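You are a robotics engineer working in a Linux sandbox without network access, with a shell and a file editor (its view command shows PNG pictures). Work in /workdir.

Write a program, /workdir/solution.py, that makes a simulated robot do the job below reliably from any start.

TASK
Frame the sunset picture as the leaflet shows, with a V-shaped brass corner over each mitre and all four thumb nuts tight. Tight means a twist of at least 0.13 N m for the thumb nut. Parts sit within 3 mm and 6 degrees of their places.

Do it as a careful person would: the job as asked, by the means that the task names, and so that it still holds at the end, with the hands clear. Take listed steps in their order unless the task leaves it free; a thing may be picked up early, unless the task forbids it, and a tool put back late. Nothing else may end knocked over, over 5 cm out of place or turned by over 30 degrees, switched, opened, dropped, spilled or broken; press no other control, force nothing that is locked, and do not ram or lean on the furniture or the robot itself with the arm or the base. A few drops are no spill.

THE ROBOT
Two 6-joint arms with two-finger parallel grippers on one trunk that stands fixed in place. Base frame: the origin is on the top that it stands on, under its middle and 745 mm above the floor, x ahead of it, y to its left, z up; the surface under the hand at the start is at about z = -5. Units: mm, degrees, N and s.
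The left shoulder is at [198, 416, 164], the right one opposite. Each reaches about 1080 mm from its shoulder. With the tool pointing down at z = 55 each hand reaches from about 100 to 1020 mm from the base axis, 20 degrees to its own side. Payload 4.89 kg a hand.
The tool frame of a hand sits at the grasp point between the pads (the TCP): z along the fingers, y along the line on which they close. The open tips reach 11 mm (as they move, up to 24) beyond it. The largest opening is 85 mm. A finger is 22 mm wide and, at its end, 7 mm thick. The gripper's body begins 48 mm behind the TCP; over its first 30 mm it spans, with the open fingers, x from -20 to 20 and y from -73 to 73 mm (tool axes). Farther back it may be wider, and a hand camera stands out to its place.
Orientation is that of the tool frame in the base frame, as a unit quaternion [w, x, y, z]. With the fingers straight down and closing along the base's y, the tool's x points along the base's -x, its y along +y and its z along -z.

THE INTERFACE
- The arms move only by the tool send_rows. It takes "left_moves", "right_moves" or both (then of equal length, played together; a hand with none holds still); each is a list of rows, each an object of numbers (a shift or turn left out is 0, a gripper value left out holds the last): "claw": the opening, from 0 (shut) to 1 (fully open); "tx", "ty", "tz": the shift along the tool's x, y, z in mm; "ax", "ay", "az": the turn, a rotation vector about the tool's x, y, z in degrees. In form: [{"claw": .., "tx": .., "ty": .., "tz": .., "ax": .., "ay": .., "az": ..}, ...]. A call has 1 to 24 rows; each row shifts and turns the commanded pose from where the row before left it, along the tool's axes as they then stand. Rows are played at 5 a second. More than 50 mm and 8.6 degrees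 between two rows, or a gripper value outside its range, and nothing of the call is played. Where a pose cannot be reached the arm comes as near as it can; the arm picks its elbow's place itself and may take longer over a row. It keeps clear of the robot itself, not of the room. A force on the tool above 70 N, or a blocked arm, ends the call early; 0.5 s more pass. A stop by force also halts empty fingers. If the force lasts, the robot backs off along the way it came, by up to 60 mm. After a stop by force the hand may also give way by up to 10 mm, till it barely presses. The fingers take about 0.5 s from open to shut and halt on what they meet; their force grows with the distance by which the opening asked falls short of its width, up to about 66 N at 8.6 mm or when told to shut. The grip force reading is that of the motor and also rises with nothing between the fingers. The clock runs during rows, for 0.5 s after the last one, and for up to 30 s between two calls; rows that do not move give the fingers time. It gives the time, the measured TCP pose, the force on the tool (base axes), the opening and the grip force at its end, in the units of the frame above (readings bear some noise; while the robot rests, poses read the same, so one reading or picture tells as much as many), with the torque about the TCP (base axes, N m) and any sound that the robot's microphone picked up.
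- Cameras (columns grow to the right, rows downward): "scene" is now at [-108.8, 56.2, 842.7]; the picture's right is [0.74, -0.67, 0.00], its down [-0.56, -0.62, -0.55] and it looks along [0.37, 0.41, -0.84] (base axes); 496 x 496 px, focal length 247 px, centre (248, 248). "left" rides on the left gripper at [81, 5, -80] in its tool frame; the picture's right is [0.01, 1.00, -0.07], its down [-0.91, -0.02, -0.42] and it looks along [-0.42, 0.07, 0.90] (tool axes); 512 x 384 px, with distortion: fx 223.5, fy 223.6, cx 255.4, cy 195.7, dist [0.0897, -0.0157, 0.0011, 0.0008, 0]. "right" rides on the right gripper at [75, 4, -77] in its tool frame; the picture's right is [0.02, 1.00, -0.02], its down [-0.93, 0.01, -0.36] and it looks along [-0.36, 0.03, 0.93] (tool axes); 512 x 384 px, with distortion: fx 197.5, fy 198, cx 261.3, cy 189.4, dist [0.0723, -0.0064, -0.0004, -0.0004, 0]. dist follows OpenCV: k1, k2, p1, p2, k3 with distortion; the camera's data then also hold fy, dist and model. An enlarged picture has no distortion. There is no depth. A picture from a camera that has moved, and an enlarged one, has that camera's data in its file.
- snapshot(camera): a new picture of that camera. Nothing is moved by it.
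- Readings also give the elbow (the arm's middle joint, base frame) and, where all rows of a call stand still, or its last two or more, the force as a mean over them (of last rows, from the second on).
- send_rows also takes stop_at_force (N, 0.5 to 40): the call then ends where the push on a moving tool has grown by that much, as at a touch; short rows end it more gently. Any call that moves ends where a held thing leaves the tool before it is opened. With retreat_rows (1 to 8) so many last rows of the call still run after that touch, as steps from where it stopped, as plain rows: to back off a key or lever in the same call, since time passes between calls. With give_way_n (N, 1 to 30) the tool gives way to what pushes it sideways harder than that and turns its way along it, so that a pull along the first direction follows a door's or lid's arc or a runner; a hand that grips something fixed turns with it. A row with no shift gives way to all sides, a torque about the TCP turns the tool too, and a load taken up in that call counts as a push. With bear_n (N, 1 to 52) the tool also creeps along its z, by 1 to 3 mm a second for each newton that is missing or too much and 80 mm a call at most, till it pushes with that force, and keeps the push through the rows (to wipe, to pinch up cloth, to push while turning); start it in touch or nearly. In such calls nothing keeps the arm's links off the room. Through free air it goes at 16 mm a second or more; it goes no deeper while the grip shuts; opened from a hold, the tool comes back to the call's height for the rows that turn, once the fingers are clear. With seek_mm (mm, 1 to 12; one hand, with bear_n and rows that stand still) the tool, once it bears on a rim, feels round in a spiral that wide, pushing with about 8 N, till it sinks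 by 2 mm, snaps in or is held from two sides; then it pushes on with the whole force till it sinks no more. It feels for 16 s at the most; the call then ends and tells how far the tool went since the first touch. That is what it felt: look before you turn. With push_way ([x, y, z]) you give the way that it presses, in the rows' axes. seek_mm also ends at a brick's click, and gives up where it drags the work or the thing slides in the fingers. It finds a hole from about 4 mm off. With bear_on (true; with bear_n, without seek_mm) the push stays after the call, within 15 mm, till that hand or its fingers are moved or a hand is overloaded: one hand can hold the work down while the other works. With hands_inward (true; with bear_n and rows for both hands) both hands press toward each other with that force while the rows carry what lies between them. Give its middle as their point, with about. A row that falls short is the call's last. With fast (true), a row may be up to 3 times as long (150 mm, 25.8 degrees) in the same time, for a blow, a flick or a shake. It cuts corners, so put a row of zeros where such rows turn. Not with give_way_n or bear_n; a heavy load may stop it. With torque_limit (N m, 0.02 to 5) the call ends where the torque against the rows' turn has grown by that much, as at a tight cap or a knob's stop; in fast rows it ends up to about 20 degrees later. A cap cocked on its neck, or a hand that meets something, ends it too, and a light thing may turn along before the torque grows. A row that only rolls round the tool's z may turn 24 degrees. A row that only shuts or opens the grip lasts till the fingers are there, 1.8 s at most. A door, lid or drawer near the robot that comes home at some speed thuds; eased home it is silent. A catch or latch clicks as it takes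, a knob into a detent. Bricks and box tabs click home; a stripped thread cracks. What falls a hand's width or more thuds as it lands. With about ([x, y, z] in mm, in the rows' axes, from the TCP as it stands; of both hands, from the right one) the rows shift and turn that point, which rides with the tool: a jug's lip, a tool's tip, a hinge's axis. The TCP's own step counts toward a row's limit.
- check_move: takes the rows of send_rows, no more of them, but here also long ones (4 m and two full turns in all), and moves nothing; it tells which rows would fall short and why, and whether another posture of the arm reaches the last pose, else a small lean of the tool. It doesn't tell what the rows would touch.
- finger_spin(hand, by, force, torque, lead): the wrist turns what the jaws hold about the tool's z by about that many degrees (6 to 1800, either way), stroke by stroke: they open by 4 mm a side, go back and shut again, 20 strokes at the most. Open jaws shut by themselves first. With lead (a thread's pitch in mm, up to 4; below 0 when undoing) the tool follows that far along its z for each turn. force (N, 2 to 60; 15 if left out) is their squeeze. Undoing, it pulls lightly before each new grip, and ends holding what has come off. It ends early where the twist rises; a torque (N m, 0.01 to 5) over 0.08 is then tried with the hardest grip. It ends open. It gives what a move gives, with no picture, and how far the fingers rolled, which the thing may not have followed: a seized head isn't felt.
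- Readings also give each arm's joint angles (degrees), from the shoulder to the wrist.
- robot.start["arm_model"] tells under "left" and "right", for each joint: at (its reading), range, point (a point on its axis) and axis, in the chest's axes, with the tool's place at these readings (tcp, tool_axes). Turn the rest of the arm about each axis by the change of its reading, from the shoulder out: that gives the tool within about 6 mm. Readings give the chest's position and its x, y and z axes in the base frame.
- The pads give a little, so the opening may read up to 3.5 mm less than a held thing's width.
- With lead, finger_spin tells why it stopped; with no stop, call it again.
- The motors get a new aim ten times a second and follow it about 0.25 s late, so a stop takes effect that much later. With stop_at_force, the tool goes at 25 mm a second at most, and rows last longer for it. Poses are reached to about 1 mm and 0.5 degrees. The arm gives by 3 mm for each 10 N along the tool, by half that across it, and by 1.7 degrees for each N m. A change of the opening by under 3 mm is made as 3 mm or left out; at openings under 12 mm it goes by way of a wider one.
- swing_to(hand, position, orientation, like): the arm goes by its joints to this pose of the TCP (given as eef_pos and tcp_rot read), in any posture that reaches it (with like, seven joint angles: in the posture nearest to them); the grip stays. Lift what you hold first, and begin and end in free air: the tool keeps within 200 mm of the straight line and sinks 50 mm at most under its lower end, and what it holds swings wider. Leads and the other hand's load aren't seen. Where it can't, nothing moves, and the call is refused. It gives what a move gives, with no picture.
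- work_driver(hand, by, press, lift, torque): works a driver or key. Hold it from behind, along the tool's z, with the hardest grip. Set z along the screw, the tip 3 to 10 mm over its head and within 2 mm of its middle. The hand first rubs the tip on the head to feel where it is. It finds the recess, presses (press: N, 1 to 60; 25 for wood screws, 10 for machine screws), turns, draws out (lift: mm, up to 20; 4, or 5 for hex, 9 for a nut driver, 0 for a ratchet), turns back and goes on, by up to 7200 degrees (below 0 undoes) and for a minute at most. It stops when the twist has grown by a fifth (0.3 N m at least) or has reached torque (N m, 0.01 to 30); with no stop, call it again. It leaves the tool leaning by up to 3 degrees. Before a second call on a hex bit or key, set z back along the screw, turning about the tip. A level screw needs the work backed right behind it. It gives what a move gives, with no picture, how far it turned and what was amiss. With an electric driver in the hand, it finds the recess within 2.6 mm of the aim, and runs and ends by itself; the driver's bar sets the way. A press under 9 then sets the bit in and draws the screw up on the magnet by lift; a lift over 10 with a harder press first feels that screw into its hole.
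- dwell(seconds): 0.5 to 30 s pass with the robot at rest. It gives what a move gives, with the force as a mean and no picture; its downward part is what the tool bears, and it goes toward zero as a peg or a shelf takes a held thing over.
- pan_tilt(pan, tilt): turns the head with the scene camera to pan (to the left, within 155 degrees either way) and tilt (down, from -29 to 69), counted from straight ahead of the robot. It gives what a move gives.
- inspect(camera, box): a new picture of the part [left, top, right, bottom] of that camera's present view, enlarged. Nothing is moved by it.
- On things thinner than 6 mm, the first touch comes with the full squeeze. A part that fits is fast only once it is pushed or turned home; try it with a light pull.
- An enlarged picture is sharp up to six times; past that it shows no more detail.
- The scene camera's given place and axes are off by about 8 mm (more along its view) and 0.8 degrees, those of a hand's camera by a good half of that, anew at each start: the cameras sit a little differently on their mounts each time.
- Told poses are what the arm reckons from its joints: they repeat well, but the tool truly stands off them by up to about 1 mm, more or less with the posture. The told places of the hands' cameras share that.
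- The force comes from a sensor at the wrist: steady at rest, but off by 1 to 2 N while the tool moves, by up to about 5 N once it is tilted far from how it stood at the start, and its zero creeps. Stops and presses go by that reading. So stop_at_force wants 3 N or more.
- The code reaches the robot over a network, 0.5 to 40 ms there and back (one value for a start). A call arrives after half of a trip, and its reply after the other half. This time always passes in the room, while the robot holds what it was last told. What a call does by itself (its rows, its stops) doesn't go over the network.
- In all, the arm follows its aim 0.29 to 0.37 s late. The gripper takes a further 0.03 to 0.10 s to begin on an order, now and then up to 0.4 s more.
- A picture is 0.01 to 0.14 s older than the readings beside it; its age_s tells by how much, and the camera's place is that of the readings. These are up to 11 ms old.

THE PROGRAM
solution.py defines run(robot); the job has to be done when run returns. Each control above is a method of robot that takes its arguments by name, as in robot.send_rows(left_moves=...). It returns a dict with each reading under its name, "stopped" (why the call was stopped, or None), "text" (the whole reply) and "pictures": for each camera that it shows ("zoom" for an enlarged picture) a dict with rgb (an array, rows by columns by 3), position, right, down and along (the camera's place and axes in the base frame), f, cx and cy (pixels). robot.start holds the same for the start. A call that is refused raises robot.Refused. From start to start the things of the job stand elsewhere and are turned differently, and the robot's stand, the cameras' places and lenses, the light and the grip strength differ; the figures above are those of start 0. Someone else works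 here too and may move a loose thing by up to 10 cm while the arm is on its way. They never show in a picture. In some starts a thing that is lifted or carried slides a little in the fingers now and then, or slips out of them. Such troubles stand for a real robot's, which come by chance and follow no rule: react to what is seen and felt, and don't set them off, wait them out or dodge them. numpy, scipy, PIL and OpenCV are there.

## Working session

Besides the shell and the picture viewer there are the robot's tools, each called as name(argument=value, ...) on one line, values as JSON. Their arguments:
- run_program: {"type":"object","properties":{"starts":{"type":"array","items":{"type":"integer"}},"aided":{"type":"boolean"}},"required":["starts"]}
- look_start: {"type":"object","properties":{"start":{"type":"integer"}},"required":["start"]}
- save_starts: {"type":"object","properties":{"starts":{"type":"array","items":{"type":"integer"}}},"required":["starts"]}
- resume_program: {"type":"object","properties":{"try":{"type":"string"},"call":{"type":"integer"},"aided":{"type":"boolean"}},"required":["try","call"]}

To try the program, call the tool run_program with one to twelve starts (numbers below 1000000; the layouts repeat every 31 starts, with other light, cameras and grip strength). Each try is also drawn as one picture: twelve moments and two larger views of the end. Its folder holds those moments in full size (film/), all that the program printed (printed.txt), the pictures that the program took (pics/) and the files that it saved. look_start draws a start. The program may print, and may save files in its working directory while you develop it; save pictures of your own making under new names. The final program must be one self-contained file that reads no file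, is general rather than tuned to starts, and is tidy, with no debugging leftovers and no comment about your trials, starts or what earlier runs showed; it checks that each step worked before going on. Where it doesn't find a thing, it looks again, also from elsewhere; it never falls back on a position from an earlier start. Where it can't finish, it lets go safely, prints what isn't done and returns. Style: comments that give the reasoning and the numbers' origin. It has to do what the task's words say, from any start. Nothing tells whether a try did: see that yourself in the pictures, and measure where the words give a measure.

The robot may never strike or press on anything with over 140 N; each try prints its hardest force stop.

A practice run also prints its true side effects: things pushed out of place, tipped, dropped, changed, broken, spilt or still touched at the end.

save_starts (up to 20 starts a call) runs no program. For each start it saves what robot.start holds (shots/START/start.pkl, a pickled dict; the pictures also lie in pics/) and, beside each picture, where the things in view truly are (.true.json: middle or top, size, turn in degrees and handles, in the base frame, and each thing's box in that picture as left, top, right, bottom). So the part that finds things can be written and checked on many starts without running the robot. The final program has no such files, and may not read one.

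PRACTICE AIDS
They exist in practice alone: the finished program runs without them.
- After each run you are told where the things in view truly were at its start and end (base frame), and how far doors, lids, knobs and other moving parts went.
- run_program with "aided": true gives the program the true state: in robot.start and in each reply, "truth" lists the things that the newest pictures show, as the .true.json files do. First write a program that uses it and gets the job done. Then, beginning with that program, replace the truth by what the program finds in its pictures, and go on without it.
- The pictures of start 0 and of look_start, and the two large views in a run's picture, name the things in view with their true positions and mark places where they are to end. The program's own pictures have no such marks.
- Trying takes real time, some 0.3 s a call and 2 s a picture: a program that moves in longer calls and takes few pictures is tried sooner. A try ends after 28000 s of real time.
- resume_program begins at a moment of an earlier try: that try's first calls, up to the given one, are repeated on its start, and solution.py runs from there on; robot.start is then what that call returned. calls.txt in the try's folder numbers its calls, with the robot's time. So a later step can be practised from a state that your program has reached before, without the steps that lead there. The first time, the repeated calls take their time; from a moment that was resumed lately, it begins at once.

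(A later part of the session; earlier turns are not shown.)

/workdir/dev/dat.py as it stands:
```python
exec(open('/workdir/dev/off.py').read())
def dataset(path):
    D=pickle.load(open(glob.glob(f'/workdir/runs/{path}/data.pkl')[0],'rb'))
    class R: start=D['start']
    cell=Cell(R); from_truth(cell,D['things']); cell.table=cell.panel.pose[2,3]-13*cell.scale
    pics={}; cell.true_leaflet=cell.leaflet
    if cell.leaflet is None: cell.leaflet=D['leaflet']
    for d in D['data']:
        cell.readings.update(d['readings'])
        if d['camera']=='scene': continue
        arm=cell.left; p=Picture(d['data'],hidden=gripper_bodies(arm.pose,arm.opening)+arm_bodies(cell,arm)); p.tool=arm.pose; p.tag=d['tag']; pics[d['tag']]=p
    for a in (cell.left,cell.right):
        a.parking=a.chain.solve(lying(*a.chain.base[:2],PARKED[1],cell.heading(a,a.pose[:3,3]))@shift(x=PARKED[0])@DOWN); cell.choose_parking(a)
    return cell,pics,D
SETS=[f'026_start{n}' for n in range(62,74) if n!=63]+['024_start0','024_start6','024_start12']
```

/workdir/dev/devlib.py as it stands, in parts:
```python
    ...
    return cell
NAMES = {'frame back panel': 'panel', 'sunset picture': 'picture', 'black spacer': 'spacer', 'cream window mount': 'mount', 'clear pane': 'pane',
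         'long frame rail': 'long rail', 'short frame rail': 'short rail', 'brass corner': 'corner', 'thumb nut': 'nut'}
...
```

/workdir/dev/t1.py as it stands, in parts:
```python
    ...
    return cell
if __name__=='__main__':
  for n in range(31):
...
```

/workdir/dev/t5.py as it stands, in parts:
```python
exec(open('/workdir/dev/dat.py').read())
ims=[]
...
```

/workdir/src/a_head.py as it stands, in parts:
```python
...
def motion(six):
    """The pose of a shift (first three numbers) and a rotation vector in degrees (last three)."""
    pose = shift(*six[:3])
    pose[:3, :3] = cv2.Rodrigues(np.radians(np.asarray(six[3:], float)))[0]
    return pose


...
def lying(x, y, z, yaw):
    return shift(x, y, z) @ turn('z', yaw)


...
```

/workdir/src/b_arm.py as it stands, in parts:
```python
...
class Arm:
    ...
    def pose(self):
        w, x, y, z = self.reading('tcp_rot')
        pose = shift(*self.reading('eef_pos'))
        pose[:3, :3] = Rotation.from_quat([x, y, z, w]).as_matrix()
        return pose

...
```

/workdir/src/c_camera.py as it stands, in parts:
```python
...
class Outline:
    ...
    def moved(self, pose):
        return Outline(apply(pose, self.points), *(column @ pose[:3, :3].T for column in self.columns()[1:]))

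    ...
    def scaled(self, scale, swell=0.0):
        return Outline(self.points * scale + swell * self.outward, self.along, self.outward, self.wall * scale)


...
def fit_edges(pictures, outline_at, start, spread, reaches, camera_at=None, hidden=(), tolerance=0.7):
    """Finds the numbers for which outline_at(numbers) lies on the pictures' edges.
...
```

View /workdir/dev/m.png

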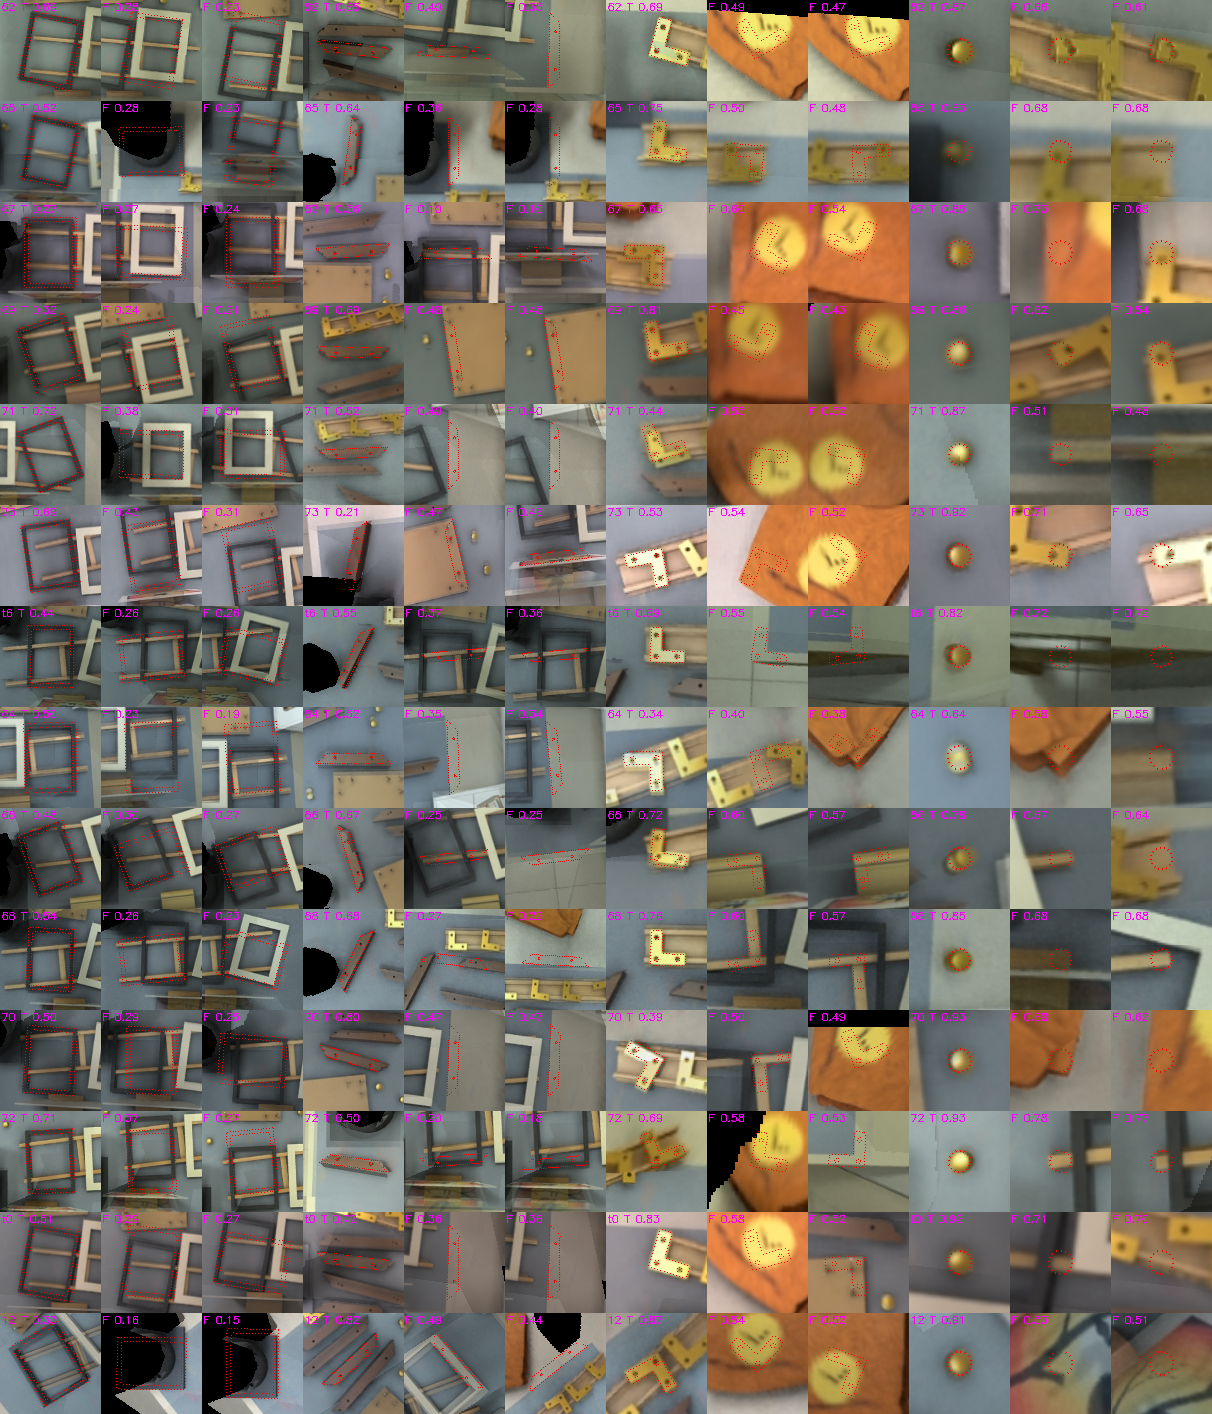

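```bash
cd /workdir && cat > dev/t6.py <<'E'
exec(open('/workdir/dev/dat.py').read())
def cal(cell,pictures,guess,s0):
    nominal=cell.panel.nominal
    for p in pictures: p.pose=p.told
    def outline_at(n): return nominal.scaled(n[10],n[11]).moved(guess@lying(*n[6:10]))
    n,share,_=fit_edges(pictures,outline_at,[0]*6+[0,0,0,0,s0,0],[5,5,5,.5,.5,.5,8,8,6,3,.03,.05],(12,7,4,2,1.2,1),camera_at=lambda p,n:p.told@motion(n[:6]))
    return n,share
if __name__=='__main__':
  subsets={'all':range(9),'01356 7':(0,1,3,5,6,7),'0245 7':(0,2,4,5,7),'02348':(0,2,3,4,8),'all+sv':range(9)}
  for s in SETS[int(sys.argv[1])::2]:
    cell,pics,D=dataset(s); t=[t for t in D['things'] if t['name']=='frame back panel'][0]
    out=[]
    for k,sub in subsets.items():
        ps=[pics[f'cal{i}'] for i in sub if f'cal{i}' in pics]
        if 'sv' in k: ps+=[p for t_,p in pics.items() if t_.startswith('survey')]
        n,share=cal(cell,ps,cell.panel.pose,cell.scale)
        if k=='all': ref=n; out.append('cam %s panel %s ds %.4f sw %.2f sh %.2f touch %.2f'%(n[:6].round(1),n[6:10].round(2),n[10]-cell.scale,n[11],share,D.get('touch',[np.nan])[0]-cell.panel.pose[2,3]))
        else: out.append('%.1f %.1f %.4f'%(n[2]-ref[2],n[8]-ref[8],n[10]-ref[10]))
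    print(s[-2:],' | '.join(out).replace('  ',' '))
  print(t['size'],t['centre'])
E
export OMP_NUM_THREADS=1 OPENBLAS_NUM_THREADS=1; time (python3 dev/t6.py 0 > /tmp/a & python3 dev/t6.py 1 > /tmp/b; wait); cat /tmp/a /tmp/b
```

```text
62 cam [-3.1 -0.8 7.1 0.3 -0.2 -0.4] panel [ 0.29 -0.01 -0.39 -0.59] ds -0.0021 sw 0.00 sh 0.96 touch -0.02 | -0.2 0.2 0.0001 | -0.1 -0.0 0.0004 | 0.2 -0.0 -0.0005 | 0.0 0.1 -0.0003
65 cam [-1.4 -1.4 -2.9 -0. -0.2 -0.3] panel [ 0.26 -0.16 0.04 0.2 ] ds -0.0009 sw -0.00 sh 0.92 touch -0.37 | 0.2 -0.1 -0.0002 | -0.5 0.1 0.0021 | -0.3 -0.0 0.0013 | -0.0 0.3 -0.0006
67 cam [-4.6 1.2 -5.5 0.2 -0.1 -0.2] panel [ 0.24 -0.07 0.06 -0.09] ds -0.0020 sw -0.02 sh 0.95 touch 0.28 | -0.2 0.3 -0.0006 | 0.3 -0.2 -0.0003 | -0.2 0.3 -0.0008 | -0.1 0.1 -0.0004
69 cam [-1.9 5. -3.3 0.1 0.1 0. ] panel [ 0.06 -0.26 0.5 -0.6 ] ds 0.0022 sw -0.01 sh 0.96 touch 0.75 | 0.1 -0.1 -0.0006 | -0.0 0.1 0.0001 | 0.2 0.1 -0.0010 | 0.2 -0.0 -0.0009
71 cam [ 2.3 -2.9 2.  0.3 0.3 0.4] panel [-1.23 0.29 0.15 -0.85] ds -0.0025 sw -0.02 sh 0.95 touch 0.14 | -0.1 0.1 -0.0001 | 0.0 -0.1 -0.0002 | 0.0 -0.1 0.0001 | 0.3 -0.1 -0.0014
73 cam [ 1.4 -3.9 -1.2 0.4 -0.3 0.1] panel [ 0.05 0.59 -0.1  0.29] ds -0.0039 sw -0.02 sh 0.95 touch -0.09 | -0.1 0.1 -0.0001 | -0.0 0.1 -0.0003 | -0.1 0.4 -0.0010 | 0.0 0.0 -0.0004
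t6 cam [ 1.7 6.2 -2.2 0.4 0.2 -0.3] panel [ 1.09 -0.23 -0.31 0.28] ds -0.0012 sw -0.02 sh 0.95 touch nan | -0.6 0.3 0.0007 | -0.0 -0.2 0.0007 | -0.1 0.1 0.0003 | -0.0 0.1 -0.0008
[221.0, 175.0, 45.0] [264.0, 324.0, 20.0]
64 cam [ 1.3 -0.8 -9.1 0.1 -0.  0.4] panel [ 0.66 0.29 0.29 -0.19] ds -0.0006 sw -0.03 sh 0.95 touch 0.48 | 0.4 -0.3 -0.0006 | -0.6 0.4 0.0005 | 0.1 0.2 -0.0011 | 0.0 -0.0 -0.0004
66 cam [ 3.2 -1.8 2. -0.3 -0.1 0.4] panel [-0.75 -0.56 -0.25 -0.21] ds 0.0010 sw -0.01 sh 0.95 touch -0.31 | -0.1 0.1 -0.0002 | -0.3 0.2 -0.0001 | -0.1 0.3 -0.0012 | -0.1 0.1 0.0001
68 cam [-1.5 -0.3 1.6 0.1 0.2 -0.4] panel [ 1.61 0.2 -0.47 0.4 ] ds -0.0010 sw 0.00 sh 0.95 touch 0.21 | -0.5 0.6 -0.0003 | 0.7 -0.6 -0.0005 | -0.2 0.2 -0.0001 | -0.5 -0.1 0.0021
70 cam [-0.2 3.9 10.  0.4 -0.1 0.1] panel [-0.48 0.08 0.17 0.14] ds -0.0026 sw -0.03 sh 0.95 touch -0.34 | 0.1 -0.0 -0.0003 | 0.1 0.0 -0.0004 | -0.3 0.2 0.0001 | 0.2 0.0 -0.0009
72 cam [ 2.7 -1.7 2.6 -0.3 0.1 -0.4] panel [ 0.17 -0.53 0.01 0.44] ds -0.0020 sw -0.01 sh 0.95 touch -0.40 | 0.1 0.0 -0.0005 | -0.1 0.0 0.0002 | -0.1 0.0 0.0000 | 0.1 0.0 -0.0005
t0 cam [ 0.2 -2.5 -2. -0.3 0.4 0.2] panel [-0.16 -0.01 0.23 -0.17] ds 0.0013 sw -0.02 sh 0.93 touch 0.18 | -0.0 -0.0 -0.0002 | 0.1 -0.1 -0.0002 | 0.1 0.1 -0.0008 | 0.2 0.0 -0.0013
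12 cam [-2.8 1.9 2.2 -0.6 0.1 -0.7] panel [-0.64 -0.08 0.65 0.82] ds -0.0001 sw -0.01 sh 0.92 touch 0.79 | -0.0 0.0 0.0000 | -0.2 -0.0 0.0005 | -0.1 0.1 -0.0005 | 0.1 -0.0 -0.0008
[246.0, 195.0, 50.0] [546.0, 645.0, 18.0]
real	0m30.026s
user	0m59.051s
sys	0m0.267s
```

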